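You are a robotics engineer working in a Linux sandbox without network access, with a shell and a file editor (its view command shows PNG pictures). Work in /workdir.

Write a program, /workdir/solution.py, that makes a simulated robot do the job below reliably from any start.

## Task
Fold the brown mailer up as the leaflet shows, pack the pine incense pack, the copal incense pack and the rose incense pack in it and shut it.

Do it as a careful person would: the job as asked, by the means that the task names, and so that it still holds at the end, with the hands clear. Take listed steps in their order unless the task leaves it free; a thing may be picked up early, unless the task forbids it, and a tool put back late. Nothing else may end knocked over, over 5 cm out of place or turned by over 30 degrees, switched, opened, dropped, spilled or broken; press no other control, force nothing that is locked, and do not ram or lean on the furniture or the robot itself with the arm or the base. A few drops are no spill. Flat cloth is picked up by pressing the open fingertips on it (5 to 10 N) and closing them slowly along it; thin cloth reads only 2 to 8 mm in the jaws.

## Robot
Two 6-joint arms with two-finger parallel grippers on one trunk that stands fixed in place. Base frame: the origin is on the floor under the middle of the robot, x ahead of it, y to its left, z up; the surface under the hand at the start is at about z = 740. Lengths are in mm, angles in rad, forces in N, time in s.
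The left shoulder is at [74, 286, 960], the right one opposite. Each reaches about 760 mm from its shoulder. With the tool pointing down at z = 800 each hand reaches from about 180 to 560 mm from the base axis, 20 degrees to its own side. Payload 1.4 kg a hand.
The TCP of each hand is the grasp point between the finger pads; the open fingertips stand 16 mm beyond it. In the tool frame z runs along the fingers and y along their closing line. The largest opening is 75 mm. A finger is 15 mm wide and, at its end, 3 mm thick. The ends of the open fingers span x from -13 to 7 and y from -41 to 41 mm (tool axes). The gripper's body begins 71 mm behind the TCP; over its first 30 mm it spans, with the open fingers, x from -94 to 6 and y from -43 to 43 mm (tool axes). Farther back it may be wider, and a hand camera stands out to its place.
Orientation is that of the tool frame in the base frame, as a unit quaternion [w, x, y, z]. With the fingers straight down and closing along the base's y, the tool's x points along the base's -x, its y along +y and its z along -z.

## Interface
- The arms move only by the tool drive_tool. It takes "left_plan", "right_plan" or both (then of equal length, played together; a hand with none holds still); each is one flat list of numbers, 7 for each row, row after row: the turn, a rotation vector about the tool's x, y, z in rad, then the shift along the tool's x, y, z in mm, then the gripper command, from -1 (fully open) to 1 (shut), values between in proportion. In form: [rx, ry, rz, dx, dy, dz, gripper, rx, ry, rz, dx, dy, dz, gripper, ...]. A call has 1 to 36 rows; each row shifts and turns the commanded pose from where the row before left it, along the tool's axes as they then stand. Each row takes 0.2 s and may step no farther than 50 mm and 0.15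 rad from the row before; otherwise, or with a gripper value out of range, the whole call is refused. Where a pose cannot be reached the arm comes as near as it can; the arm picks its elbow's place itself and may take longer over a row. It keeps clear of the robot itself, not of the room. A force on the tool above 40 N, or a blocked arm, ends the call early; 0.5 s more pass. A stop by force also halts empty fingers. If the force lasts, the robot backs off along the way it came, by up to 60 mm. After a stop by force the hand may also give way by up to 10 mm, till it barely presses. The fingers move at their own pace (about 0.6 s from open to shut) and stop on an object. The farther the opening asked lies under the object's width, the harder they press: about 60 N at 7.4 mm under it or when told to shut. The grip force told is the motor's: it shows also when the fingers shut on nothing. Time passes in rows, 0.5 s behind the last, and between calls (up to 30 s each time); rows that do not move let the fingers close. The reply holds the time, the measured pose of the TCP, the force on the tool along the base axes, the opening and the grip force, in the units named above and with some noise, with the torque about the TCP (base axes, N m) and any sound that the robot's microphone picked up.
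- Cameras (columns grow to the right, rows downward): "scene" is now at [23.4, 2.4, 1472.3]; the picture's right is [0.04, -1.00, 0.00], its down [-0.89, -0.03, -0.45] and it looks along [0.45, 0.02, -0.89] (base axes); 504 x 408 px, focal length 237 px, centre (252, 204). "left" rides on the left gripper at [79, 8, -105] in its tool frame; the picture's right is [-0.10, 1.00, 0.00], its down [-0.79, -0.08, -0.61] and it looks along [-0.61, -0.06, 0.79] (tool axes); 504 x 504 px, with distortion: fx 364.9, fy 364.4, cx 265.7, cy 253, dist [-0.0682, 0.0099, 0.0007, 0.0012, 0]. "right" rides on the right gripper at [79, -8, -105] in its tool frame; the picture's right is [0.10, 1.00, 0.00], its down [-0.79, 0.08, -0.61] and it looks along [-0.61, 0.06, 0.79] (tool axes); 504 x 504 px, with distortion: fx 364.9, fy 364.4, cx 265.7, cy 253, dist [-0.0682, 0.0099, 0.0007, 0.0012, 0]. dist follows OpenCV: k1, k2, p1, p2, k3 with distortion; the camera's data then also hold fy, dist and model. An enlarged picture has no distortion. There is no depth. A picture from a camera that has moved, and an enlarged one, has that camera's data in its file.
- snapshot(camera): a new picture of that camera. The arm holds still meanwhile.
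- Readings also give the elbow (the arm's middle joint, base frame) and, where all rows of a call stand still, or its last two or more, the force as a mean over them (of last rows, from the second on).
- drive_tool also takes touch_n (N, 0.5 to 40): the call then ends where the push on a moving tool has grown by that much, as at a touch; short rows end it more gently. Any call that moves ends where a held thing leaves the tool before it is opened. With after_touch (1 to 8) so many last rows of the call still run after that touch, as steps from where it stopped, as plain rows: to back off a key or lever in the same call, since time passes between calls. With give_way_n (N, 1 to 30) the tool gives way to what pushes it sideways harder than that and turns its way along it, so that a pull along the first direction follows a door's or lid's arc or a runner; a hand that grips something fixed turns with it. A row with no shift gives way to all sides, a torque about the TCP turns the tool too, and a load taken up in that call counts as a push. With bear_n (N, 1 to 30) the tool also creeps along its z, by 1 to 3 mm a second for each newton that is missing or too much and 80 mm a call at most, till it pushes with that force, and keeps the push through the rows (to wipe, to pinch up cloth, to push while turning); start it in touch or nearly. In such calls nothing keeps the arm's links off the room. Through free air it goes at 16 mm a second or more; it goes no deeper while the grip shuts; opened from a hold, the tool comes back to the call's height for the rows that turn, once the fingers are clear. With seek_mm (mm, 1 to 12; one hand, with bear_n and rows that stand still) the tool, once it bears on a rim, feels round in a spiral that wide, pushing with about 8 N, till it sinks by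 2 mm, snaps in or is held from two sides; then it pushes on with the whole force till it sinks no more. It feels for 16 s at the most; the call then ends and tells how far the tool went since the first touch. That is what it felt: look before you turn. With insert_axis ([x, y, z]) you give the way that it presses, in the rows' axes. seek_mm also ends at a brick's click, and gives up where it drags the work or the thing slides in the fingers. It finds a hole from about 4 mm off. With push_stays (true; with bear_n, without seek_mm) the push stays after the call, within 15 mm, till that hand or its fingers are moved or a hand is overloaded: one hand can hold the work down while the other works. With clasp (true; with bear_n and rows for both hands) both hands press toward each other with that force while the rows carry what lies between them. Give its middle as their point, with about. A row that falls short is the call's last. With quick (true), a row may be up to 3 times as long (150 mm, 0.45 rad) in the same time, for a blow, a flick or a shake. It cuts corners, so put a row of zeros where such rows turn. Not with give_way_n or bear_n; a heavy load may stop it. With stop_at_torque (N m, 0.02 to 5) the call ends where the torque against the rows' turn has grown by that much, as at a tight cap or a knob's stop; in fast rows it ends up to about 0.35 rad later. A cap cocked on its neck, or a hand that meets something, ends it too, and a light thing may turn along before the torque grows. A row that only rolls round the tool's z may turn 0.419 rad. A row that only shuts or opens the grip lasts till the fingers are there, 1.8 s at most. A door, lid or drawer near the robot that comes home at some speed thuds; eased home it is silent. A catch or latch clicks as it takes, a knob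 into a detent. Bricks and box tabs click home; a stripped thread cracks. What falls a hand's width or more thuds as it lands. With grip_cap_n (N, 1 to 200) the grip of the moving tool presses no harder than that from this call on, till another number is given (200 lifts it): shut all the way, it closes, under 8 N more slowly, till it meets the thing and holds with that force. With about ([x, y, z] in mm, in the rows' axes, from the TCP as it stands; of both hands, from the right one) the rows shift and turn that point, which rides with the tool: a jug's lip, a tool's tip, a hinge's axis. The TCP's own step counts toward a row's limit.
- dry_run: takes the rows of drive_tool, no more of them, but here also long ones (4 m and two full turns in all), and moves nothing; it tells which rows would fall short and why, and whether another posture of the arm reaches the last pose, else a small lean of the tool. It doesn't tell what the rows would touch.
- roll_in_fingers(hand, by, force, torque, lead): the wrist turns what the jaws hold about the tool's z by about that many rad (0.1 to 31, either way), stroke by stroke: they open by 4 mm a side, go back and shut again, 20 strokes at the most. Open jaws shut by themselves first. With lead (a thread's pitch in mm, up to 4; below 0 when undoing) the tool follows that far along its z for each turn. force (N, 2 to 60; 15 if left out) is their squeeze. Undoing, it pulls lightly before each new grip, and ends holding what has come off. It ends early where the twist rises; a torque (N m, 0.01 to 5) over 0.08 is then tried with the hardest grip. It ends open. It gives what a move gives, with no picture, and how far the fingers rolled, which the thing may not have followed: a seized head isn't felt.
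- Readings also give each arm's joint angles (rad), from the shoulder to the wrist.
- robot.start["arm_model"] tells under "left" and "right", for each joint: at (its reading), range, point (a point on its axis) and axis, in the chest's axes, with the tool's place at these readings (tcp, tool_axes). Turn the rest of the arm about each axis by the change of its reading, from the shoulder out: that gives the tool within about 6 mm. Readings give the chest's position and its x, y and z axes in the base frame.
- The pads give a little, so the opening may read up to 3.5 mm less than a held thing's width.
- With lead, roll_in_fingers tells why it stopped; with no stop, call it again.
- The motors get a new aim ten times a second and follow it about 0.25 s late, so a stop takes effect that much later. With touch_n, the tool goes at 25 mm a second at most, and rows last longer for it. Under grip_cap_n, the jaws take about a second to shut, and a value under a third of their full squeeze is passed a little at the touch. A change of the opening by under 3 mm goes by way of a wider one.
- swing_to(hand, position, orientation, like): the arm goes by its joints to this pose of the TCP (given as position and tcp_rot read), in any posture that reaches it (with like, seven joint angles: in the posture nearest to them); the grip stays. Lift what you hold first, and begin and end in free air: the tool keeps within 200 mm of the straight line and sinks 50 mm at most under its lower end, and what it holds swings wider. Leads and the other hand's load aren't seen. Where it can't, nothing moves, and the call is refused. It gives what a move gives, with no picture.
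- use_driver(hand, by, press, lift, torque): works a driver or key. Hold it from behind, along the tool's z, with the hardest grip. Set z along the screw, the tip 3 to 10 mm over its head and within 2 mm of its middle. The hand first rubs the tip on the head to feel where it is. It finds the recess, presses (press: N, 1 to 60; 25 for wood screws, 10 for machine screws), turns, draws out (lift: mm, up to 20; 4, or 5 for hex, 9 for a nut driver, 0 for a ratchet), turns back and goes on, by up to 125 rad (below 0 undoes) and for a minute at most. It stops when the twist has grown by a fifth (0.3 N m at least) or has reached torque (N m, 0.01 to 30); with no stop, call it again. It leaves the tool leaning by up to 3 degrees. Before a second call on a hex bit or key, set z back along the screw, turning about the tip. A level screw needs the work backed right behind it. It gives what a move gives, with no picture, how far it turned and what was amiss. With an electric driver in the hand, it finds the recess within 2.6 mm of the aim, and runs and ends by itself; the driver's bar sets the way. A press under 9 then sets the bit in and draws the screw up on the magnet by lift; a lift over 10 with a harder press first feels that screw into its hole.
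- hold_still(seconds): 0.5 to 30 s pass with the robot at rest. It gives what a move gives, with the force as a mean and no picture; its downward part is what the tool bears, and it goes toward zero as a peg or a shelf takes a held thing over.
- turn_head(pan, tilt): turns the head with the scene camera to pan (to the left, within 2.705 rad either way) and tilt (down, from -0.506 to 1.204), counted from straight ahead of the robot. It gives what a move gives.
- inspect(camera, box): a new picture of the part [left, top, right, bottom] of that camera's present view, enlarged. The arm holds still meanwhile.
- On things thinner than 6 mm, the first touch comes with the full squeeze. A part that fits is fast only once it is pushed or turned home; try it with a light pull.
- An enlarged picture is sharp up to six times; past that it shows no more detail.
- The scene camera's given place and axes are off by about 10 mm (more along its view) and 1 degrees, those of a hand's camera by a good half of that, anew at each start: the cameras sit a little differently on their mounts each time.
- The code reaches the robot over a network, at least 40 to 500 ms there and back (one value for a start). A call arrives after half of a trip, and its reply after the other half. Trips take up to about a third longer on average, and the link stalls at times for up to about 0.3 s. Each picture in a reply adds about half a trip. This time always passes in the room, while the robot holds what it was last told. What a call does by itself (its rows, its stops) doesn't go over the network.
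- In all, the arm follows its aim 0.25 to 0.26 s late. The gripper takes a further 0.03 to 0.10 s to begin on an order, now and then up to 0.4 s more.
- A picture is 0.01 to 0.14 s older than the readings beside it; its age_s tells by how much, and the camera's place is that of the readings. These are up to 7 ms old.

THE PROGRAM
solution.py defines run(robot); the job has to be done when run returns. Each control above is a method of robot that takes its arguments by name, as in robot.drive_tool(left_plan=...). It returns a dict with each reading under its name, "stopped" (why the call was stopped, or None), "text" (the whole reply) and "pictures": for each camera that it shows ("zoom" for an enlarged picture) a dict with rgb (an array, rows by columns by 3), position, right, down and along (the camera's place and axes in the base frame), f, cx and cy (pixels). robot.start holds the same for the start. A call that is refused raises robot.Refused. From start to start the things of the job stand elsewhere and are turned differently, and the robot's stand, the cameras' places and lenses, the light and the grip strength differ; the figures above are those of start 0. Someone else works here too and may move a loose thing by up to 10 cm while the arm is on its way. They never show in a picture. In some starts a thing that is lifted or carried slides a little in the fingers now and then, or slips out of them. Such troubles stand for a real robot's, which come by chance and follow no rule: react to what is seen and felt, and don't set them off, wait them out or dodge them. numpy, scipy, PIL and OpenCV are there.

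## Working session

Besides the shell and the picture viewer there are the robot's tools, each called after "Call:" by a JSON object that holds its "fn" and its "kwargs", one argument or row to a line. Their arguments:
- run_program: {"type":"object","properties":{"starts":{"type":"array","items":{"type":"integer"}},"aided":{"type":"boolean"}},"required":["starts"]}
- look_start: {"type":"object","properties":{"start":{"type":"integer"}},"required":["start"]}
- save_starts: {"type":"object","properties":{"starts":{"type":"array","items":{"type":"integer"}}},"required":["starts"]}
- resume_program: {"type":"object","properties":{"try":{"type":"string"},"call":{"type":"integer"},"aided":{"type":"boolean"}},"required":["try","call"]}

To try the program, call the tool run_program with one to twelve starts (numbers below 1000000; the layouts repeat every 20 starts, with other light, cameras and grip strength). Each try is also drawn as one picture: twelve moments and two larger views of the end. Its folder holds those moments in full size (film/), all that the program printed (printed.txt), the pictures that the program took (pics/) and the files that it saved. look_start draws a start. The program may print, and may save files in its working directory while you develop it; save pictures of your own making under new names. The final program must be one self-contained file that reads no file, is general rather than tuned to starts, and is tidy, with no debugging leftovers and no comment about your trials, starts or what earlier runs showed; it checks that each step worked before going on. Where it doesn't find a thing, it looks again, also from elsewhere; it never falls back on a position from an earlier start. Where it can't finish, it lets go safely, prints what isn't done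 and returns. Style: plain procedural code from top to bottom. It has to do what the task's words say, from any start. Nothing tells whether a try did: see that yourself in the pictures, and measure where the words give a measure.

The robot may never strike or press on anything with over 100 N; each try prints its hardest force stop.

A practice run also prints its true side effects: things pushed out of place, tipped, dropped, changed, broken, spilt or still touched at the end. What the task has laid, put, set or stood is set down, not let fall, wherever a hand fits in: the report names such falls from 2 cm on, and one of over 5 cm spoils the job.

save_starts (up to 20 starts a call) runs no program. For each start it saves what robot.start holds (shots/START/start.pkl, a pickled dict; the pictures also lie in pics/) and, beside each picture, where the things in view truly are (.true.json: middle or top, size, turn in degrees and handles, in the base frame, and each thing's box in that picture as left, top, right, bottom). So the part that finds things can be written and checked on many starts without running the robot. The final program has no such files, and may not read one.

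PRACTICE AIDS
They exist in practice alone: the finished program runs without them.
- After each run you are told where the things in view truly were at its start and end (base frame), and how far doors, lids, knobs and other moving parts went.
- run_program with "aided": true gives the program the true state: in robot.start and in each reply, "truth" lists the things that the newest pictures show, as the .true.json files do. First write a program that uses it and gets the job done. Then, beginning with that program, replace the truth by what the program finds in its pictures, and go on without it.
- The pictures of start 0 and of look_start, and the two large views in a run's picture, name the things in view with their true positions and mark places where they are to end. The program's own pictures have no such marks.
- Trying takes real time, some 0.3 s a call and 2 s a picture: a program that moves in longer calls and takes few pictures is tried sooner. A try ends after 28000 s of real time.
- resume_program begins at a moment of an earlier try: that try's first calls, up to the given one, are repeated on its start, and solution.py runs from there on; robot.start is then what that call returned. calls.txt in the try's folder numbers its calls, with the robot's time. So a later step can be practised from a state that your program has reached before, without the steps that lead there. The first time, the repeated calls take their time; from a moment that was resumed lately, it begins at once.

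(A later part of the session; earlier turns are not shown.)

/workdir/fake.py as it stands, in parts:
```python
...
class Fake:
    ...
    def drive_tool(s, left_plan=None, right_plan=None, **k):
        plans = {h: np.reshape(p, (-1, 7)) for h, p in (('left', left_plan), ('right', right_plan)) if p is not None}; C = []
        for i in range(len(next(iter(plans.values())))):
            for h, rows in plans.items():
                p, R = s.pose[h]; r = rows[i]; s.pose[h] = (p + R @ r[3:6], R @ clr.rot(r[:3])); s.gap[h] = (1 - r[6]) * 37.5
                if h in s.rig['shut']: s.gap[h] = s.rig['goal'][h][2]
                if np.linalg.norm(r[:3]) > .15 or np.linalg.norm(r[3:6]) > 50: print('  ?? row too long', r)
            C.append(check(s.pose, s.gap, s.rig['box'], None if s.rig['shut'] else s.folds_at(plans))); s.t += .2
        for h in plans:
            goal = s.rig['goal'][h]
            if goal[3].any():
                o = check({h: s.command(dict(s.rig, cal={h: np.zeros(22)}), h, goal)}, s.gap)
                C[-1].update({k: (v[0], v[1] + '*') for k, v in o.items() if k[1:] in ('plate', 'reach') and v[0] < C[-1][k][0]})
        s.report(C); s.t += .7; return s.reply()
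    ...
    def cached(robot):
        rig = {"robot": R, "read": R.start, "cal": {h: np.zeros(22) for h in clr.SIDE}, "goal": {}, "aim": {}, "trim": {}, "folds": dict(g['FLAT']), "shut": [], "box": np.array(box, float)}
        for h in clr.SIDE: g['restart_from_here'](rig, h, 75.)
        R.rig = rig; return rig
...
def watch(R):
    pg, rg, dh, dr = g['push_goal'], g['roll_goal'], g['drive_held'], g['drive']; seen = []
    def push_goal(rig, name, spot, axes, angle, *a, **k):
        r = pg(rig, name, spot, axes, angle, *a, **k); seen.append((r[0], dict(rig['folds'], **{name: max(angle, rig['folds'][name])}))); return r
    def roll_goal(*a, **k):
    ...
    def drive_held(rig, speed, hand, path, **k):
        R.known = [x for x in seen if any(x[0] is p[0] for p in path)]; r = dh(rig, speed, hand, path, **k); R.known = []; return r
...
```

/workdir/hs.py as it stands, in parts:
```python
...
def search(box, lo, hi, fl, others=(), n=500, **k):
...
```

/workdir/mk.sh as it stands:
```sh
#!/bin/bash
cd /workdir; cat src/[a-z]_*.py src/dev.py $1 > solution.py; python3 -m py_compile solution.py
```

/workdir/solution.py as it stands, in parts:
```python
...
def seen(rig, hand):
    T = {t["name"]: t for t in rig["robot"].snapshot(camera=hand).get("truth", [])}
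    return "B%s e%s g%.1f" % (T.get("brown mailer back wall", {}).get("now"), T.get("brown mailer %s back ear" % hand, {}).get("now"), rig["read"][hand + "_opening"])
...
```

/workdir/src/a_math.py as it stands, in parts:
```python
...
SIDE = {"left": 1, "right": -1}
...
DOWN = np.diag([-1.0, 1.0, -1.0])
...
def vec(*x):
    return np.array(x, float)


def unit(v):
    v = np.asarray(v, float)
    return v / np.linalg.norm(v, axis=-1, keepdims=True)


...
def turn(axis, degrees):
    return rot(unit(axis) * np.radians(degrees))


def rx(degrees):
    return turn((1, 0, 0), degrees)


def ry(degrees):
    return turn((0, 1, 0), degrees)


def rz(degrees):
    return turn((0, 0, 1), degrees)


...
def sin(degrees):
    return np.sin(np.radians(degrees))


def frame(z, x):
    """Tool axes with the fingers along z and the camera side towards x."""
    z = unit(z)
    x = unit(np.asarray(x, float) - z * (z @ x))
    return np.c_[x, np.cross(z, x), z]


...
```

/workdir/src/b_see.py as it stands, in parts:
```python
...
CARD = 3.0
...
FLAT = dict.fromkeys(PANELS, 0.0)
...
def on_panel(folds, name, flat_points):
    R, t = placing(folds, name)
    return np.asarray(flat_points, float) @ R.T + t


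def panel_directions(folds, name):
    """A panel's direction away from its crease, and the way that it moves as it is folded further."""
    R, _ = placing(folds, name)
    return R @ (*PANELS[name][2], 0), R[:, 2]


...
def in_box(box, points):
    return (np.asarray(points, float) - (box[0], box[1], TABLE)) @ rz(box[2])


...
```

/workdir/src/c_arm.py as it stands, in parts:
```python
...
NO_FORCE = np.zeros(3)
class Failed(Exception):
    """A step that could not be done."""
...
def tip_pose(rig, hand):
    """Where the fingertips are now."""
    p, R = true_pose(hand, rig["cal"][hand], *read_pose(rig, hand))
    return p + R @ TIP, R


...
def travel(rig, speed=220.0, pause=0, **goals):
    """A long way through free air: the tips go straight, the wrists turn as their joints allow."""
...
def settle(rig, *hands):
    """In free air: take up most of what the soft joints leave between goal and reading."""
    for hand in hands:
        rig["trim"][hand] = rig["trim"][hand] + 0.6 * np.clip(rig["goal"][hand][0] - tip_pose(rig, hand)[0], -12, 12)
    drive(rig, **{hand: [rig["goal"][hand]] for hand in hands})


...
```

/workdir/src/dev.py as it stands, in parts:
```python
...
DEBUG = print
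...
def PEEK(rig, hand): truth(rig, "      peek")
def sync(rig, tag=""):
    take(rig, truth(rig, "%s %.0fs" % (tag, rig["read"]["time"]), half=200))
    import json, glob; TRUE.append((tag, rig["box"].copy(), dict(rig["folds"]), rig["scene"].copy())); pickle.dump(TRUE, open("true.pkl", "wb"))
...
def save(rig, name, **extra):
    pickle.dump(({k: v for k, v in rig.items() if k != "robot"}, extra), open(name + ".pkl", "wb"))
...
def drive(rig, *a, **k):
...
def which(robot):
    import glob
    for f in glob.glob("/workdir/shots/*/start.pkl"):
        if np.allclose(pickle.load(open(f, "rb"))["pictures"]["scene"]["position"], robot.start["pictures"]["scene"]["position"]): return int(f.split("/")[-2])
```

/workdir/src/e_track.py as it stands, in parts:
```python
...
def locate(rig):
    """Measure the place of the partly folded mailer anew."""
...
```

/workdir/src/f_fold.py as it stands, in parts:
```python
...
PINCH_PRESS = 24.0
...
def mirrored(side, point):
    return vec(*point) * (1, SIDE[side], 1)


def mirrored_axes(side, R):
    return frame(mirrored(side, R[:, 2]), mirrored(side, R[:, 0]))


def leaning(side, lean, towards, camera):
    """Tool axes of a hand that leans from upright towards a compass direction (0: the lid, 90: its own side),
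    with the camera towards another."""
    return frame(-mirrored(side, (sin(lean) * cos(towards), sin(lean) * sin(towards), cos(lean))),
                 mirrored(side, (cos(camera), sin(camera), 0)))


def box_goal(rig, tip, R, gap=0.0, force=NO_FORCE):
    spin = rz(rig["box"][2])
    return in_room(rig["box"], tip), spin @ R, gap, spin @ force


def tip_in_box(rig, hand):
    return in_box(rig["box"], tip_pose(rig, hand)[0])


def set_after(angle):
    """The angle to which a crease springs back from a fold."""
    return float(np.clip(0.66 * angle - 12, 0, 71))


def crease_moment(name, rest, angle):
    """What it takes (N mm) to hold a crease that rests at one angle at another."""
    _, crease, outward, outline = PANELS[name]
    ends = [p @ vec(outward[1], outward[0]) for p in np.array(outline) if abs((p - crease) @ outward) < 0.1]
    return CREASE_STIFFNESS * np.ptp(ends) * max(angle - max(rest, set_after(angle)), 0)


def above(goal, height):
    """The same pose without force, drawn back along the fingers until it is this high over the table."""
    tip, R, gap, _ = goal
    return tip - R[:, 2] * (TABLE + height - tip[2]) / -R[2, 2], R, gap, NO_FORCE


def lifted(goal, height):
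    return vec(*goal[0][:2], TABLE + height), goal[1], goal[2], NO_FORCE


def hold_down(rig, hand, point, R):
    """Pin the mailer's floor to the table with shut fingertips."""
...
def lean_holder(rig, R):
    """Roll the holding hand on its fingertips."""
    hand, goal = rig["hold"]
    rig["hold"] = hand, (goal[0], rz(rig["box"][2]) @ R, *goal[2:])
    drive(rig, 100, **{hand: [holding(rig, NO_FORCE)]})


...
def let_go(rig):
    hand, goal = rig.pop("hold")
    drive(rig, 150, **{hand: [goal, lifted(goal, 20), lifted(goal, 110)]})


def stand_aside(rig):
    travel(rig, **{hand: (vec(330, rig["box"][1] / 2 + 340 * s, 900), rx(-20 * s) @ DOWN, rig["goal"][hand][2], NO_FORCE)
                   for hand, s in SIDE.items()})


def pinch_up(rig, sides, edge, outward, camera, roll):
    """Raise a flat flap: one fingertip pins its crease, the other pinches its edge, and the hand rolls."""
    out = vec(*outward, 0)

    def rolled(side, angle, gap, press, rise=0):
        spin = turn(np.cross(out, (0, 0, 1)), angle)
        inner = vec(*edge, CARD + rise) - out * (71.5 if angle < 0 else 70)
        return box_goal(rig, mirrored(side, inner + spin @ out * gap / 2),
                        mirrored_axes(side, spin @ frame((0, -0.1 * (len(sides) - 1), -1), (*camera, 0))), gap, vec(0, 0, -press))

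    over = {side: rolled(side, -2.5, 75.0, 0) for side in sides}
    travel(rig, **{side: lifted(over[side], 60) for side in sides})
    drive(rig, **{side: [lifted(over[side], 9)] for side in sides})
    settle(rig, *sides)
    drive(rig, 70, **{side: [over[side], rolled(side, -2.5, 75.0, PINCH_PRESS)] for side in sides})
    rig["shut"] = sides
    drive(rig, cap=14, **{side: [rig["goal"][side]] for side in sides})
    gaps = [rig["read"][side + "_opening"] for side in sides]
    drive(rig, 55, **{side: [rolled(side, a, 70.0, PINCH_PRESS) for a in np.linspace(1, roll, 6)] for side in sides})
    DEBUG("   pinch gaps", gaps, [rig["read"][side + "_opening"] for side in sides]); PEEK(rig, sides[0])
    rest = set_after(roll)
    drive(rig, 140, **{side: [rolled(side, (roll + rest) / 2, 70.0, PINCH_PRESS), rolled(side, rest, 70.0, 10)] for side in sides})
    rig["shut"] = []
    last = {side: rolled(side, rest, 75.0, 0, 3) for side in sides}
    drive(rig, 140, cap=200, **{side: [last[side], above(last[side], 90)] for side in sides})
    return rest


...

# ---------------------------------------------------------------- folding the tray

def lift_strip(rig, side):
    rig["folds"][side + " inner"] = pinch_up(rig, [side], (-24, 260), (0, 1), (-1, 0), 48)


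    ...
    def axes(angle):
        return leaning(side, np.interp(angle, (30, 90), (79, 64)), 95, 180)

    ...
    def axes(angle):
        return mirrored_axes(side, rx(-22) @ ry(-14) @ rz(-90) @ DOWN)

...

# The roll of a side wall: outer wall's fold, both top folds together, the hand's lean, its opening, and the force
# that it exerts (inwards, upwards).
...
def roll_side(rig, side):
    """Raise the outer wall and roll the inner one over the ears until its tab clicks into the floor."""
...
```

Call:
{"fn": "run_program", "kwargs": {
  "starts": [3,4,6,7],
  "aided": true
}}

```text
start 3: the program ran to its end; ended at 10 s after 7 calls; force stops 1, the hardest at 40 N; side effects: order mailer right back ear is still touched; picture: runs/035_start3/film.png
truly, at the start (base frame, mm): brown mailer middle [362.0, -10.0, 741.0], turned -93.0 degrees; pine incense pack middle [450.0, 313.0, 748.0], turned -72.0 degrees; brown mailer inside top [366.0, -10.0, 743.0], turned -93.0 degrees; copal incense pack middle [530.0, -226.0, 748.0], turned -79.0 degrees; rose incense pack middle [392.0, -311.0, 748.0], turned -89.0 degrees; brown mailer right inner wall middle [352.0, -236.0, 741.0], turned to -0.0 degrees (shut 90.0, open 0.0); brown mailer right wall top middle [353.0, -198.0, 741.0], turned to -0.0 degrees (shut 90.0, open 0.0); brown mailer right outer wall middle [355.0, -159.0, 741.0], turned to -0.0 degrees (shut 90.0, open 0.0); brown mailer right back ear middle [437.0, -145.0, 741.0], turned to 0.0 degrees (shut 90.0, open 0.0); brown mailer right front ear middle [275.0, -137.0, 741.0], turned to -0.0 degrees (shut 90.0, open 0.0); brown mailer right lid wing middle [519.0, -145.0, 741.0], turned to 0.0 degrees (shut 90.0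, open 0.0); mould wall middle [377.0, -455.0, 763.0], turned -90.0 degrees; blue t-shirt middle [489.0, 640.0, 742.0], its own corners (two of the hem, then the upper outer ends) [[229.0, 822.0, 742.0], [229.0, 458.0, 743.0], [616.0, 365.0, 743.0], [616.0, 915.0, 743.0]], the middle of its top edge [713.0, 640.0, 742.0], 100% lying open; mould wall middle [346.0, -455.0, 763.0], turned -90.0 degrees; mould wall middle [408.0, -455.0, 763.0], turned -90.0 degrees; mould wall middle [315.0, -455.0, 763.0], turned -90.0 degrees
truly, at the end (base frame, mm): brown mailer middle [357.0, -8.0, 742.0], turned -94.0 degrees; pine incense pack middle [450.0, 313.0, 748.0], turned -72.0 degrees; brown mailer inside top [361.0, -8.0, 743.0], turned -94.0 degrees; copal incense pack middle [530.0, -226.0, 748.0], turned -79.0 degrees; rose incense pack middle [392.0, -311.0, 748.0], turned -89.0 degrees; brown mailer right back ear middle [429.0, -144.0, 741.0], turned to 0.0 degrees (shut 90.0, open 0.0); brown mailer right lid wing middle [510.0, -148.0, 742.0], turned to 0.0 degrees (shut 90.0, open 0.0); brown mailer right outer wall middle [346.0, -156.0, 742.0], turned to 0.2 degrees (shut 90.0, open 0.0); brown mailer right wall top middle [343.0, -195.0, 742.0], turned to 0.3 degrees (shut 90.0, open 0.0); brown mailer back wall middle [440.0, -14.0, 741.0], turned to 0.0 degrees (shut 90.0, open 0.0); brown mailer right inner wall middle [340.0, -233.0, 742.0], turned to -0.0 degrees (shut 90.0, open 0.0); brown mailer lid middle [521.0, -20.0, 742.0], turned to -0.0 degrees (shut 90.0, open 0.0); brown mailer right front ear middle [266.0, -132.0, 742.0], turned to 0.0 degrees (shut 90.0, open 0.0); brown mailer tuck flap middle [599.0, -26.0, 742.0], turned to 0.0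 degrees (shut 90.0, open 0.0); brown mailer front wall middle [275.0, -2.0, 742.0], turned to -0.0 degrees (shut 90.0, open 0.0); brown mailer left inner wall middle [374.0, 217.0, 742.0], turned to -0.0 degrees (shut 90.0, open 0.0)
truly, parts that move: brown mailer right inner wall turns from 90 (shut) to 0 (open) degrees: -0 at the start, -0 to -0 on the way, -0 at the end; brown mailer right wall top turns from 90 (shut) to 0 (open) degrees: -0 at the start, -0 to 0.3 on the way, 0.3 at the end; brown mailer right outer wall turns from 90 (shut) to 0 (open) degrees: -0 at the start, -0 to 0.2 on the way, 0.2 at the end; brown mailer right back ear turns from 90 (shut) to 0 (open) degrees: 0 at the start, 0 to 0 on the way, 0 at the end; brown mailer right front ear turns from 90 (shut) to 0 (open) degrees: -0 at the start, -0 to -0 on the way, 0 at the end; brown mailer right lid wing turns from 90 (shut) to 0 (open) degrees: 0 at the start, 0 to 0 on the way, 0 at the end; brown mailer left inner wall turns from 90 (shut) to 0 (open) degrees: -0 at the start, -0 to -0 on the way, -0 at the end; brown mailer left wall top turns from 90 (shut) to 0 (open) degrees: -0 at the start, -0 to -0 on the way, -0 at the end
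   !! stopped in row 1 (right hand): the force on the tool passed its limit at 40 N (the readings are from after the stop); the commanded pose is now the measured one
 left aim [-53.1 343.  160. ] at [-53.  343.1 158.8] F [-0.9, 0.1, -0.8] gap 75.1 stopped in row 1 (right hand): the force on the tool passed its limit at 40 N (the readings are from after the stop); the commanded pose is now the measured one 
 right aim [  82.4 -127.1    2. ] at [  82.4 -127.1    2. ] F [-4.6, -1.3, 1.4] gap 54.3 stopped in row 1 (right hand): the force on the tool passed its limit at 40 N (the readings are from after the stop); the commanded pose is now the measured one 
abort 10s |  | 358 -8 742 yaw -94 tilt 0
EXC Failed('drive') [('main', 1113), ('grab', 1091), ('drive', 1058)]

start 4: the program ran to its end; ended at 66 s after 34 calls; force stops 0; side effects: none; picture: runs/035_start4/film.png
truly, at the start (base frame, mm): brown mailer middle [353.0, -4.0, 741.0], turned -89.0 degrees; pine incense pack middle [460.0, 311.0, 748.0], turned -107.0 degrees; brown mailer inside top [357.0, -3.0, 743.0], turned -89.0 degrees; copal incense pack middle [556.0, -210.0, 748.0], turned -102.0 degrees; rose incense pack middle [509.0, -299.0, 748.0], turned 102.0 degrees; mould wall middle [315.0, -455.0, 763.0], turned -90.0 degrees; mould wall middle [346.0, -455.0, 763.0], turned -90.0 degrees; mould wall middle [377.0, -455.0, 763.0], turned -90.0 degrees; mould wall middle [408.0, -455.0, 763.0], turned -90.0 degrees; rammer middle [446.0, -455.0, 771.0], turned -90.0 degrees; parts rack middle [420.0, -455.0, 749.0], turned -90.0 degrees; rammer middle [486.0, -455.0, 771.0], turned -90.0 degrees; brown mailer left front ear middle [270.0, 126.0, 741.0], turned to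 -0.0 degrees (shut 90.0, open 0.0); brown mailer front wall middle [271.0, -5.0, 741.0], turned to -0.0 degrees (shut 90.0, open 0.0); rammer middle [526.0, -455.0, 771.0], turned -90.0 degrees; brown mailer left outer wall middle [351.0, 145.0, 741.0], turned to -0.0 degrees (shut 90.0, open 0.0)
truly, at the end (base frame, mm): brown mailer middle [362.0, -4.0, 759.0], turned -88.0 degrees; pine incense pack middle [460.0, 311.0, 748.0], turned -107.0 degrees; brown mailer inside top [366.0, -4.0, 759.0], turned -88.0 degrees; copal incense pack middle [556.0, -210.0, 748.0], turned -102.0 degrees; rose incense pack middle [509.0, -299.0, 748.0], turned 102.0 degrees; mould wall middle [315.0, -455.0, 763.0], turned -90.0 degrees; mould wall middle [346.0, -455.0, 763.0], turned -90.0 degrees; mould wall middle [377.0, -455.0, 763.0], turned -90.0 degrees; brown mailer left inner wall middle [353.0, 222.0, 759.0], turned to 0.0 degrees (shut 90.0, open 0.0); mould wall middle [408.0, -455.0, 763.0], turned -90.0 degrees; brown mailer right inner wall middle [371.0, -229.0, 759.0], turned to -0.0 degrees (shut 90.0, open 0.0); rammer middle [446.0, -455.0, 771.0], turned -90.0 degrees; parts rack middle [420.0, -455.0, 749.0], turned -90.0 degrees; brown mailer left wall top middle [355.0, 184.0, 759.0], turned to 0.0 degrees (shut 90.0, open 0.0); brown mailer right wall top middle [369.0, -192.0, 759.0], turned to 0.2 degrees (shut 90.0, open 0.0); rammer middle [486.0, -455.0, 771.0], turned -90.0 degrees
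truly, parts that move: brown mailer left front ear turns from 90 (shut) to 0 (open) degrees: -0 at the start, -0 to -0 on the way, -0 at the end; brown mailer front wall turns from 90 (shut) to 0 (open) degrees: -0 at the start, -0 to -0 on the way, 0 at the end; brown mailer left outer wall turns from 90 (shut) to 0 (open) degrees: -0 at the start, -0 to -0 on the way, -0 at the end; brown mailer left inner wall turns from 90 (shut) to 0 (open) degrees: -0 at the start, -0 to -0 on the way, 0 at the end; brown mailer right inner wall turns from 90 (shut) to 0 (open) degrees: -0 at the start, -0 to -0 on the way, -0 at the end; brown mailer left wall top turns from 90 (shut) to 0 (open) degrees: -0 at the start, -0 to -0 on the way, 0 at the end; brown mailer right wall top turns from 90 (shut) to 0 (open) degrees: -0 at the start, -0 to 0.2 on the way, 0.2 at the end; brown mailer right back ear turns from 90 (shut) to 0 (open) degrees: 0 at the start, 0 to 8.1 on the way, 1 at the end
  shut B0.0 e0.0 g69.4; 15 B15.8 e8.1 g68.6; 30 B4.2 e-0.0 g4.8; 
rest 32s |  | 355 -3 745 yaw -89 tilt 4
   locate [ 3.2 -1.1  0.1] 254 170
  shut B4.8 e0.1 g67.0; 15 B21.4 e1.9 g66.2; 30 B35.4 e4.3 g63.7; 50 B56.1 e3.4 g63.6; 
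rest 65s |  | 362 -4 759 yaw -88 tilt 22
end 66s |  | 362 -4 759 yaw -88 tilt 22

start 6: the program ran to its end; ended at 28 s after 27 calls; force stops 0; side effects: none; picture: runs/035_start6/film.png
truly, at the start (base frame, mm): brown mailer middle [357.0, 61.0, 741.0], turned -95.0 degrees; pine incense pack middle [392.0, 395.0, 748.0], turned -60.0 degrees; brown mailer inside top [361.0, 60.0, 743.0], turned -95.0 degrees; copal incense pack middle [500.0, -152.0, 748.0], turned -90.0 degrees; rose incense pack middle [519.0, -214.0, 748.0], turned -89.0 degrees; mould wall middle [346.0, -405.0, 763.0], turned -90.0 degrees; mould wall middle [377.0, -405.0, 763.0], turned -90.0 degrees; mould wall middle [315.0, -405.0, 763.0], turned -90.0 degrees; brown mailer left outer wall middle [370.0, 209.0, 741.0], turned to -0.0 degrees (shut 90.0, open 0.0); mould wall middle [408.0, -405.0, 763.0], turned -90.0 degrees; brown mailer left front ear middle [287.0, 198.0, 741.0], turned to -0.0 degrees (shut 90.0, open 0.0); brown mailer left wall top middle [373.0, 248.0, 741.0], turned to -0.0 degrees (shut 90.0, open 0.0); rammer middle [446.0, -405.0, 771.0], turned -90.0 degrees; brown mailer left inner wall middle [376.0, 286.0, 741.0], turned to -0.0 degrees (shut 90.0, open 0.0); parts rack middle [420.0, -405.0, 749.0], turned -90.0 degrees; brown mailer left back ear middle [449.0, 184.0, 741.0], turned to 0.0 degrees (shut 90.0, open 0.0)
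truly, at the end (base frame, mm): brown mailer middle [360.0, 60.0, 757.0], turned -95.0 degrees; pine incense pack middle [392.0, 395.0, 748.0], turned -60.0 degrees; brown mailer inside top [364.0, 60.0, 757.0], turned -95.0 degrees; copal incense pack middle [500.0, -152.0, 748.0], turned -90.0 degrees; rose incense pack middle [519.0, -214.0, 748.0], turned -89.0 degrees; mould wall middle [346.0, -405.0, 763.0], turned -90.0 degrees; mould wall middle [315.0, -405.0, 763.0], turned -90.0 degrees; mould wall middle [377.0, -405.0, 763.0], turned -90.0 degrees; brown mailer left inner wall middle [378.0, 285.0, 757.0], turned to -0.0 degrees (shut 90.0, open 0.0); mould wall middle [408.0, -405.0, 763.0], turned -90.0 degrees; brown mailer left wall top middle [375.0, 247.0, 757.0], turned to -0.0 degrees (shut 90.0, open 0.0); rammer middle [446.0, -405.0, 771.0], turned -90.0 degrees; parts rack middle [420.0, -405.0, 749.0], turned -90.0 degrees; brown mailer right inner wall middle [342.0, -165.0, 757.0], turned to -0.0 degrees (shut 90.0, open 0.0); brown mailer left front ear middle [294.0, 197.0, 783.0], turned to -0.0 degrees (shut 90.0, open 0.0); brown mailer left outer wall middle [372.0, 209.0, 757.0], turned to 0.0 degrees (shut 90.0, open 0.0)
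truly, parts that move: brown mailer left outer wall turns from 90 (shut) to 0 (open) degrees: -0 at the start, -0 to -0 on the way, 0 at the end; brown mailer left front ear turns from 90 (shut) to 0 (open) degrees: -0 at the start, -0 to -0 on the way, -0 at the end; brown mailer left wall top turns from 90 (shut) to 0 (open) degrees: -0 at the start, -0 to -0 on the way, -0 at the end; brown mailer left inner wall turns from 90 (shut) to 0 (open) degrees: -0 at the start, -0 to -0 on the way, -0 at the end; brown mailer left back ear turns from 90 (shut) to 0 (open) degrees: 0 at the start, 0 to 0 on the way, 0 at the end; brown mailer right inner wall turns from 90 (shut) to 0 (open) degrees: -0 at the start, -0 to -0 on the way, -0 at the end; brown mailer right back ear turns from 90 (shut) to 0 (open) degrees: 0 at the start, -2.4 to 0 on the way, -0.3 at the end; brown mailer right lid wing turns from 90 (shut) to 0 (open) degrees: 0 at the start, 0 to 0.1 on the way, 0 at the end
  shut B-0.0 e0.0 g64.2; 4 B4.6 e-0.4 g64.0; 11 B11.2 e-1.1 g64.0; 18 B17.6 e-1.5 g64.0; 25 B24.5 e-1.8 g64.0; 32 B32.0 e-2.2 g63.8; 40 B39.8 e-2.4 g63.8; 50 B50.2 e-2.4 g64.0; 
rest 26s |  | 360 60 757 yaw -95 tilt 18
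end 27s |  | 360 60 757 yaw -95 tilt 18

start 7: the program ran to its end; ended at 42 s after 25 calls; force stops 0; side effects: none; picture: runs/035_start7/film.png
truly, at the start (base frame, mm): brown mailer middle [365.0, 4.0, 741.0], turned -93.0 degrees; pine incense pack middle [396.0, 336.0, 748.0], turned -79.0 degrees; brown mailer inside top [369.0, 4.0, 743.0], turned -93.0 degrees; copal incense pack middle [611.0, -210.0, 748.0], turned -64.0 degrees; rose incense pack middle [531.0, -310.0, 748.0], turned 91.0 degrees; mould wall middle [315.0, -455.0, 763.0], turned -90.0 degrees; mould wall middle [346.0, -455.0, 763.0], turned -90.0 degrees; brown mailer left front ear middle [290.0, 138.0, 741.0], turned to -0.0 degrees (shut 90.0, open 0.0); mould wall middle [377.0, -455.0, 763.0], turned -90.0 degrees; brown mailer front wall middle [282.0, 8.0, 741.0], turned to 0.0 degrees (shut 90.0, open 0.0); mould wall middle [408.0, -455.0, 763.0], turned -90.0 degrees; brown mailer left outer wall middle [372.0, 153.0, 741.0], turned to -0.0 degrees (shut 90.0, open 0.0); brown mailer left wall top middle [374.0, 192.0, 741.0], turned to -0.0 degrees (shut 90.0, open 0.0); rammer middle [446.0, -455.0, 771.0], turned -90.0 degrees; parts rack middle [420.0, -455.0, 749.0], turned -90.0 degrees; brown mailer left inner wall middle [375.0, 230.0, 741.0], turned to -0.0 degrees (shut 90.0, open 0.0)
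truly, at the end (base frame, mm): brown mailer middle [376.0, -2.0, 742.0], turned -90.0 degrees; pine incense pack middle [396.0, 336.0, 748.0], turned -79.0 degrees; brown mailer inside top [380.0, -2.0, 743.0], turned -90.0 degrees; copal incense pack middle [611.0, -210.0, 748.0], turned -64.0 degrees; rose incense pack middle [531.0, -310.0, 748.0], turned 91.0 degrees; mould wall middle [346.0, -455.0, 763.0], turned -90.0 degrees; mould wall middle [315.0, -455.0, 763.0], turned -90.0 degrees; mould wall middle [377.0, -455.0, 763.0], turned -90.0 degrees; mould wall middle [408.0, -455.0, 763.0], turned -90.0 degrees; brown mailer right inner wall middle [376.0, -228.0, 742.0], turned to -0.0 degrees (shut 90.0, open 0.0); rammer middle [446.0, -455.0, 771.0], turned -90.0 degrees; parts rack middle [420.0, -455.0, 749.0], turned -90.0 degrees; brown mailer left inner wall middle [376.0, 223.0, 742.0], turned to -0.0 degrees (shut 90.0, open 0.0); brown mailer right wall top middle [376.0, -190.0, 742.0], turned to 0.2 degrees (shut 90.0, open 0.0); rammer middle [486.0, -455.0, 771.0], turned -90.0 degrees; brown mailer left wall top middle [376.0, 185.0, 742.0], turned to 0.2 degrees (shut 90.0, open 0.0)
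truly, parts that move: brown mailer left front ear turns from 90 (shut) to 0 (open) degrees: -0 at the start, -0 to 0.5 on the way, 0.5 at the end; brown mailer front wall turns from 90 (shut) to 0 (open) degrees: 0 at the start, 0 to 0 on the way, 0 at the end; brown mailer left outer wall turns from 90 (shut) to 0 (open) degrees: -0 at the start, -0 to 0.2 on the way, -0 at the end; brown mailer left wall top turns from 90 (shut) to 0 (open) degrees: -0 at the start, -0 to 0.2 on the way, 0.2 at the end; brown mailer left inner wall turns from 90 (shut) to 0 (open) degrees: -0 at the start, -0 to -0 on the way, -0 at the end; brown mailer right inner wall turns from 90 (shut) to 0 (open) degrees: -0 at the start, -0 to -0 on the way, -0 at the end; brown mailer right wall top turns from 90 (shut) to 0 (open) degrees: -0 at the start, -0 to 0.2 on the way, 0.2 at the end; brown mailer left back ear turns from 90 (shut) to 0 (open) degrees: 0 at the start, 0 to 7.2 on the way, 0.3 at the end
  shut B0.0 e0.0 g69.4; 4 B4.3 e7.2 g69.1; 12 B0.5 e0.1 g52.5; 
  shut BNone e-0.1 g2.2; 8 B0.1 e-0.1 g0.0; 
end 42s |  | 376 -2 742 yaw -90 tilt 0
```

```bash
cd /workdir
python3 - <<'EOF'
s=open('src/f_fold.py').read()
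a=s.index('def pinch_up'); b=s.index('# ---------------------------------------------------------------- folding the tray')
s=s[:a]+'''def pinch_up(rig, side, edge, outward, camera, roll, grip, tilt=0.0):
    """Raise a flat flap: one fingertip pins its crease, the other pinches its edge, and the hand rolls.

    Gives the angle at which the flap then rests, or None if it has slipped."""
    out = vec(*outward, 0)

    def rolled(angle, gap, press, rise=0, asked=None):
        spin = turn(np.cross(out, (0, 0, 1)), angle)
        inner = vec(*edge, CARD + rise) - out * (71.5 if angle < 0 else 68)
        return box_goal(rig, mirrored(side, inner + spin @ out * gap / 2),
                        mirrored_axes(side, spin @ frame((0, tilt, -1), (*camera, 0))), asked or gap, vec(0, 0, -press))

    over = rolled(-2.5, 75.0, 0)
    travel(rig, **{side: above(over, 60)})
    drive(rig, **{side: [above(over, 9)]})
    settle(rig, side)
    drive(rig, 70, **{side: [over, rolled(-2.5, 75.0, PINCH_PRESS)]})
    if SHUT[0]: rig["shut"] = [side]
    drive(rig, 200, cap=grip, pause=0 if SHUT[0] else 5, **{side: [rolled(-2.5, 75.0, PINCH_PRESS, asked=None if SHUT[0] else 54.0)]})
    angles, gaps = np.linspace(4, roll, 7), [rig["read"][side + "_opening"]]
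    for part in (angles[:1], angles[1:3], angles[3:]):
        drive(rig, 55, **{side: [rolled(a, 66.0, PINCH_PRESS, asked=54.0) for a in part]})
        gaps.append(rig["read"][side + "_opening"])
        if gaps[-1] < 59:
            break
    DEBUG("   pinch gaps", gaps); PEEK(rig, side)
    rest = set_after(part[-1])
    drive(rig, 140, **{side: [rolled((part[-1] + rest) / 2, 66.0, PINCH_PRESS, asked=54.0), rolled(rest, 66.0, 10, asked=54.0)]})
    rig["shut"] = []
    last = rolled(rest, 66.0, 0, 2, 75.0)
    drive(rig, 140, cap=200, **{side: [last, last, above(last, 100)]})
    return rest if gaps[-1] >= 59 else None


SHUT = [True]


def push_goal(rig, folds, name, spot, R, moment, lever, riding=(0, 0), clear=0.0):
    """Where shut fingertips push a panel at a flat spot, and with what force.

    While the panel lies flatter than riding[1] degrees its edge, at spot, rides on the fingers riding[0] behind their tips."""
    outward, normal = panel_directions(folds, name)
    back, face = panel_directions(dict(folds, **{name: max(folds[name], riding[1])}), name)
    stand_off = CARD / 2 + clear + 6.3 * abs(face @ R[:, 0]) + 2.7 * abs(face @ R[:, 1])
    tip = on_panel(folds, name, (*spot, CARD / 2)) - riding[0] * back - stand_off * face
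    return box_goal(rig, tip, R, 0.0, moment / lever * (normal - 0.35 * outward))


def push_fold(rig, hand, name, goal_at, target):
    """Push a panel round to the target angle and ease it back; goal_at gives the hand's goal for an angle and a moment."""
    rest = rig["folds"][name]
    path = [goal_at(a, crease_moment(name, rest, a)) for a in np.linspace(rest, target, int((target - rest) / 12) + 2)]
    drive_held(rig, 90, hand, path)
    goal, normal = path[-1], unit(path[-1][0] - goal_at(target - 2, crease_moment(name, rest, target))[0])
    for _ in range(3):
        short = (goal[0] - tip_pose(rig, hand)[0]) @ normal
        DEBUG("   push", name, "short %.1f" % short, "miss", in_box(rig["box"], goal[0]) - tip_in_box(rig, hand), rig["read"][hand + "_force"], goal[3])
        if short < 3:
            break
        goal = (*goal[:3], goal[3] + normal * min(0.3 * short, 3))
        drive_held(rig, 90, hand, [goal])
    PEEK(rig, hand)
    rest = max(rest, set_after(target))
    angles = np.linspace(target, rest - 7, int((target - rest) / 15) + 2)[1:]
    drive_held(rig, 160, hand, [goal_at(a, 0.6 * crease_moment(name, rest, a)) for a in angles])
    rig["folds"][name] = rest


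def moved(rig, side, goal, step):
    """A goal without force, shifted by a step in the mailer's axes."""
    return goal[0] + rz(rig["box"][2]) @ mirrored(side, step), goal[1], goal[2], NO_FORCE


'''+s[b:]
a=s.index('def lift_strip'); b=s.index('# The roll of a side wall')
s=s[:a]+'''def lift(rig, side, name, *pinch):
    for _ in range(3):
        rest = pinch_up(rig, side, *pinch)
        if rest:
            rig["folds"][name] = rest
            return
        if "hold" not in rig:
            stand_aside(rig)
            locate(rig)
    raise Failed("the %s wall could not be raised" % name)


def lift_strip(rig, side):
    lift(rig, side, side + " inner", (-24, 260), (0, 1), (-1, 0), 48, 10)


def lift_back(rig, side):
    lift(rig, side, "back", (116.2, 121), (1, 0), (0, 1), 57, 18, 0.08)


def lift_front(rig, side):
    lift(rig, side, "front", (-118.5, 50), (-1, 0), (0, 1), 40, 14)


def push_lid_up(rig, side):
    """Raise the back wall further from under the lid's far corner, where there is most room."""
    def goal_at(angle, moment):
        folds = dict(rig["folds"], back=angle, lid=moment * 0.56 / 13)
        return push_goal(rig, folds, "lid", (211, 84 * SIDE[side]), leaning(side, 78, 100, 190), moment, 160,
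                         clear=np.interp(angle + folds["lid"], (25, 80), (7, 2)))

    start = goal_at(rig["folds"]["back"] - 3, 0)
    outside = moved(rig, side, start, (-9, 52, 4))
    travel(rig, **{side: lifted(outside, 140)})
    drive(rig, 160, **{side: [outside, start]})
    push_fold(rig, side, "back", goal_at, 78)
    drive(rig, 200, **{side: [moved(rig, side, rig["goal"][side], (0, 100, 0))]})


def push_back(rig, side):
    """Overbend the back wall from behind, at the notch between its ear and the lid's wing."""
    def goal_at(angle, moment):
        R = leaning(side, np.interp(angle, (35, 90), (75, 64)), 95, 180)
        return push_goal(rig, dict(rig["folds"], back=angle), "back", (119, 88 * SIDE[side]), R, moment, 72)

    start = goal_at(rig["folds"]["back"] - 5, 0)
    drive(rig, 160, **{side: [moved(rig, side, start, (-6, 95, 6)), start]})
    push_fold(rig, side, "back", goal_at, 126)
    drive(rig, 200, **{side: [moved(rig, side, rig["goal"][side], (0, 105, 15))]})


def push_front(rig, side):
    """One push on the front wall from outside, as deep under its edge as the fingers get."""
    depth = min(71 * sin(rig["folds"]["front"]) - 3, 23)

    def goal_at(angle, moment):
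        R = mirrored_axes(side, rx(-22) @ ry(-14) @ rz(-90) @ DOWN)
        return push_goal(rig, dict(rig["folds"], front=angle), "front", (-118.5, 32 * SIDE[side]), R, moment,
                         71 - depth * (angle > 64), (depth, 64))

    outside = moved(rig, side, goal_at(rig["folds"]["front"], 0), (-8, 0, 0))
    travel(rig, **{side: lifted(outside, 90)})
    drive(rig, 140, **{side: [moved(rig, side, outside, (0, 0, 14))]})
    settle(rig, side)
    drive(rig, 80, **{side: [outside]})
    push_fold(rig, side, "front", goal_at, 126 if depth > 20 else 76)
    outside = moved(rig, side, rig["goal"][side], (-10, 0, 0))
    drive(rig, 200, **{side: [outside, lifted(outside, 90)]})


def push_ear(rig, side, wall):
    """Turn an ear in, from the outside of its wall."""
    name, end = "%s %s ear" % (side, wall), {"front": -1, "back": 1}[wall]

    def goal_at(angle, moment):
        R = leaning(side, 58, 100, 180) if wall == "back" else leaning(side, 50, 103, 135)
        return push_goal(rig, dict(rig["folds"], **{name: angle}), name, (end * 92, 140 * SIDE[side]), R, moment, 30)

    start = goal_at(rig["folds"][name] - 20, 0)
    outside = moved(rig, side, start, (end * 12, 42, 12))
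    travel(rig, **{side: lifted(outside, 100)})
    drive(rig, 160, **{side: [outside, start]})
    push_fold(rig, side, name, goal_at, 122)
    drive(rig, 200, **{side: [moved(rig, side, rig["goal"][side], (0, 65, 45))]})


'''+s[b:]
open('src/f_fold.py','w').write(s)
s=open('fake.py').read()
s=s.replace('''    def push_goal(rig, name, spot, axes, angle, *a, **k):
        r = pg(rig, name, spot, axes, angle, *a, **k); seen.append((r[0], dict(rig['folds'], **{name: max(angle, rig['folds'][name])}))); return r''','''    def push_goal(rig, folds, *a, **k):
        r = pg(rig, folds, *a, **k); seen.append((r[0], {n: max(v, rig['folds'][n]) for n, v in folds.items()})); return r''')
s=s.replace("s.gap[h] = s.rig['goal'][h][2]","s.gap[h] = 66.\n                if 53.9 < s.gap[h] < 54.1: s.gap[h] = 66.")
s=s.replace("None if s.rig['shut'] else","None if 66. in s.gap.values() else")
open('fake.py','w').write(s)
EOF
cat > e.py <<'EOF'
def main(robot):
    rig = cached(robot); n = which(robot); LEAN = 33 if n == 4 else 41; SHUT[0] = n != 7
    def check(tag, loc=True):
        stand_aside(rig); sync(rig, tag)
        if loc: locate(rig)
    def need(name, a):
        if rig["folds"][name] < a: raise Failed(name)
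    stand_aside(rig)
    lift_strip(rig, "right"); check("strip", True)
    hold_down(rig, "left", (-8, 20), leaning("left", 26, 125, 85))
    lift_back(rig, "right"); sync(rig, "liftB"); need("back", 17)
    push_lid_up(rig, "right"); sync(rig, "lidup"); need("back", 30)
    lean_holder(rig, leaning("left", LEAN, 182, 92))
    push_back(rig, "right"); sync(rig, "pushB")
    let_go(rig); check("B"); need("back", 52)
    lift_front(rig, "right"); check("liftF"); need("front", 7)
    hold_down(rig, "left", (15, 20), leaning("left", 29, 98, 108))
    for _ in range(3):
        if rig["folds"]["front"] < 60: push_front(rig, "right"); sync(rig, "pushF")
    let_go(rig); check("F"); need("front", 55)
    hold_down(rig, "left", (0, 35), leaning("left", 28, 95, 95))
    push_ear(rig, "right", "back"); sync(rig, "earB")
    push_ear(rig, "right", "front"); sync(rig, "earF"); save(rig, "ears")
    roll_side(rig, "right"); let_go(rig); check("side")
EOF
./mk.sh e.py; python3 fake.py 358 0 0 | cut -c1-150
```

```text
  ?? pinch_up:846 lift:902 lift_back:917 | arms -1 j5-j4 @3/4
  ?? pinch_up:846 lift:902 lift_back:917 | arms -37 j5-j5 @4/8; rtable 13 finger45 @7/8
  ?? pinch_up:852 lift:902 lift_back:917 | arms -37 j5-j5 @1/6; rtable 17 finger45 @0/6
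  ?? pinch_up:855 lift:902 lift_back:917 | arms -22 j5-j5 @4/7
  ?? travel:557 push_lid_up:933 main:1117 | arms -5 j5-rail @0/20
  ?? push_back:946 main:1119 | rtable 18 rail @5/6; rpanel -1 finger52/right wing @5/6
  ?? push_fold:877 push_back:947 main:1119 | lpanel -18 j5/tuck @16/17; rpanel -3 rail/right wing @6/17
  ?? push_fold:889 push_back:947 main:1119 | rpanel -4 rail/right wing @3/5
  ?? push_back:948 main:1119 | rpanel 3 finger52/right wing @0/3
  ?? pinch_up:846 lift:902 lift_front:921 | rreach 4 J4 @7/8
  ?? push_front:962 main:1124 | rplate 6 rail @2/3
  ?? push_front:963 main:1124 | rplate 6 rail @0/1
  ?? push_front:964 main:1124 | rplate 6 rail @0/1
  ?? push_fold:877 push_front:965 main:1124 | lpanel 2 finger66/front @12/15
  ?? push_fold:877 push_ear:982 main:1127 | rpanel -1 finger80/right wing @11/12
  ?? push_fold:889 push_ear:982 main:1127 | rpanel -0 finger66/right wing @0/4
  ?? travel:557 push_ear:980 main:1128 | rplate 6 cam @5/6
  ?? push_ear:981 main:1128 | rplate 6 cam @0/4
  ?? roll_side:1012 main:1129 | rpanel -1 finger45/right outer @3/4
  ?? roll_side:1014 main:1129 | rpanel -1 finger45/right top @0/4
  ?? roll_side:1017 main:1129 | rpanel 2 finger45/right outer @0/7
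fake ok, 180 s, 96 calls
```

```bash
cd /workdir; cat > t.py <<'EOF'
from hs import *
box=vec(345,0,0); f=dict(FLAT,**{'left inner':20,'right inner':20}); rig={'box':box}
def rolled(angle):
    spin=ry(-angle); return box_goal(rig, mirrored('right', vec(48.2,121,3)+spin@vec(33,0,0)), mirrored_axes('right', spin@frame((0,0.08,-1),(0,1,0))),66.)
A=(10,35,57); oth=[rolled(a) for a in A]
for vm in (20,45):
    print(vm); search(box,(-15,vm-10,25,50,-20),(15,vm,65,150,200),[dict(f,back=a) for a in A],oth,n=150)
EOF
python3 t.py
```

```text
20
23 [ -7.  20.  35. 101. 140.] {'plate': 29, 'reach': 49, 'panel': 23, 'arms': 23, 'table': 23}
18 [-4. 11. 44. 92. 75.] {'plate': 47, 'reach': 38, 'panel': 19, 'arms': 18, 'table': 18}
20 [  8.  13.  42. 102. 123.] {'plate': 45, 'reach': 45, 'panel': 31, 'arms': 20, 'table': 20}
21 [  9.  10.  38. 107. 138.] {'plate': 29, 'reach': 47, 'panel': 21, 'arms': 21, 'table': 21}
45
26 [-7. 38. 37. 77. 76.] {'plate': 89, 'reach': 51, 'panel': 28, 'arms': 27, 'table': 26}
25 [  2.  41.  36. 113. 121.] {'plate': 35, 'reach': 39, 'panel': 42, 'arms': 26, 'table': 25}
26 [  6.  39.  31. 111. 137.] {'plate': 34, 'reach': 47, 'panel': 28, 'arms': 26, 'table': 26}
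26 [  5.  42.  31. 110. 137.] {'plate': 36, 'reach': 47, 'panel': 28, 'arms': 26, 'table': 26}
```

```bash
cd /workdir; sed -i 's/(-8, 20), leaning("left", 26, 125, 85)/(-7, 14), leaning("left", 39, 98, 100)/' e.py; ./mk.sh e.py; python3 fake.py 358 0 0 | cut -c1-150 | head -8
```

```text
  ?? pinch_up:846 lift:902 lift_back:917 | rtable 13 finger45 @7/8
  ?? pinch_up:852 lift:902 lift_back:917 | rtable 17 finger45 @0/6
  ?? push_fold:877 push_lid_up:935 main:1117 | lpanel -33 j5/tuck @14/15
  ?? push_back:946 main:1119 | rtable 18 rail @5/6; rpanel -1 finger52/right wing @5/6
  ?? push_fold:877 push_back:947 main:1119 | lpanel -18 j5/tuck @16/17; rpanel -3 rail/right wing @6/17
  ?? push_fold:889 push_back:947 main:1119 | rpanel -4 rail/right wing @3/5
  ?? push_back:948 main:1119 | rpanel 3 finger52/right wing @0/3
  ?? pinch_up:846 lift:902 lift_front:921 | rreach 4 J4 @7/8
```

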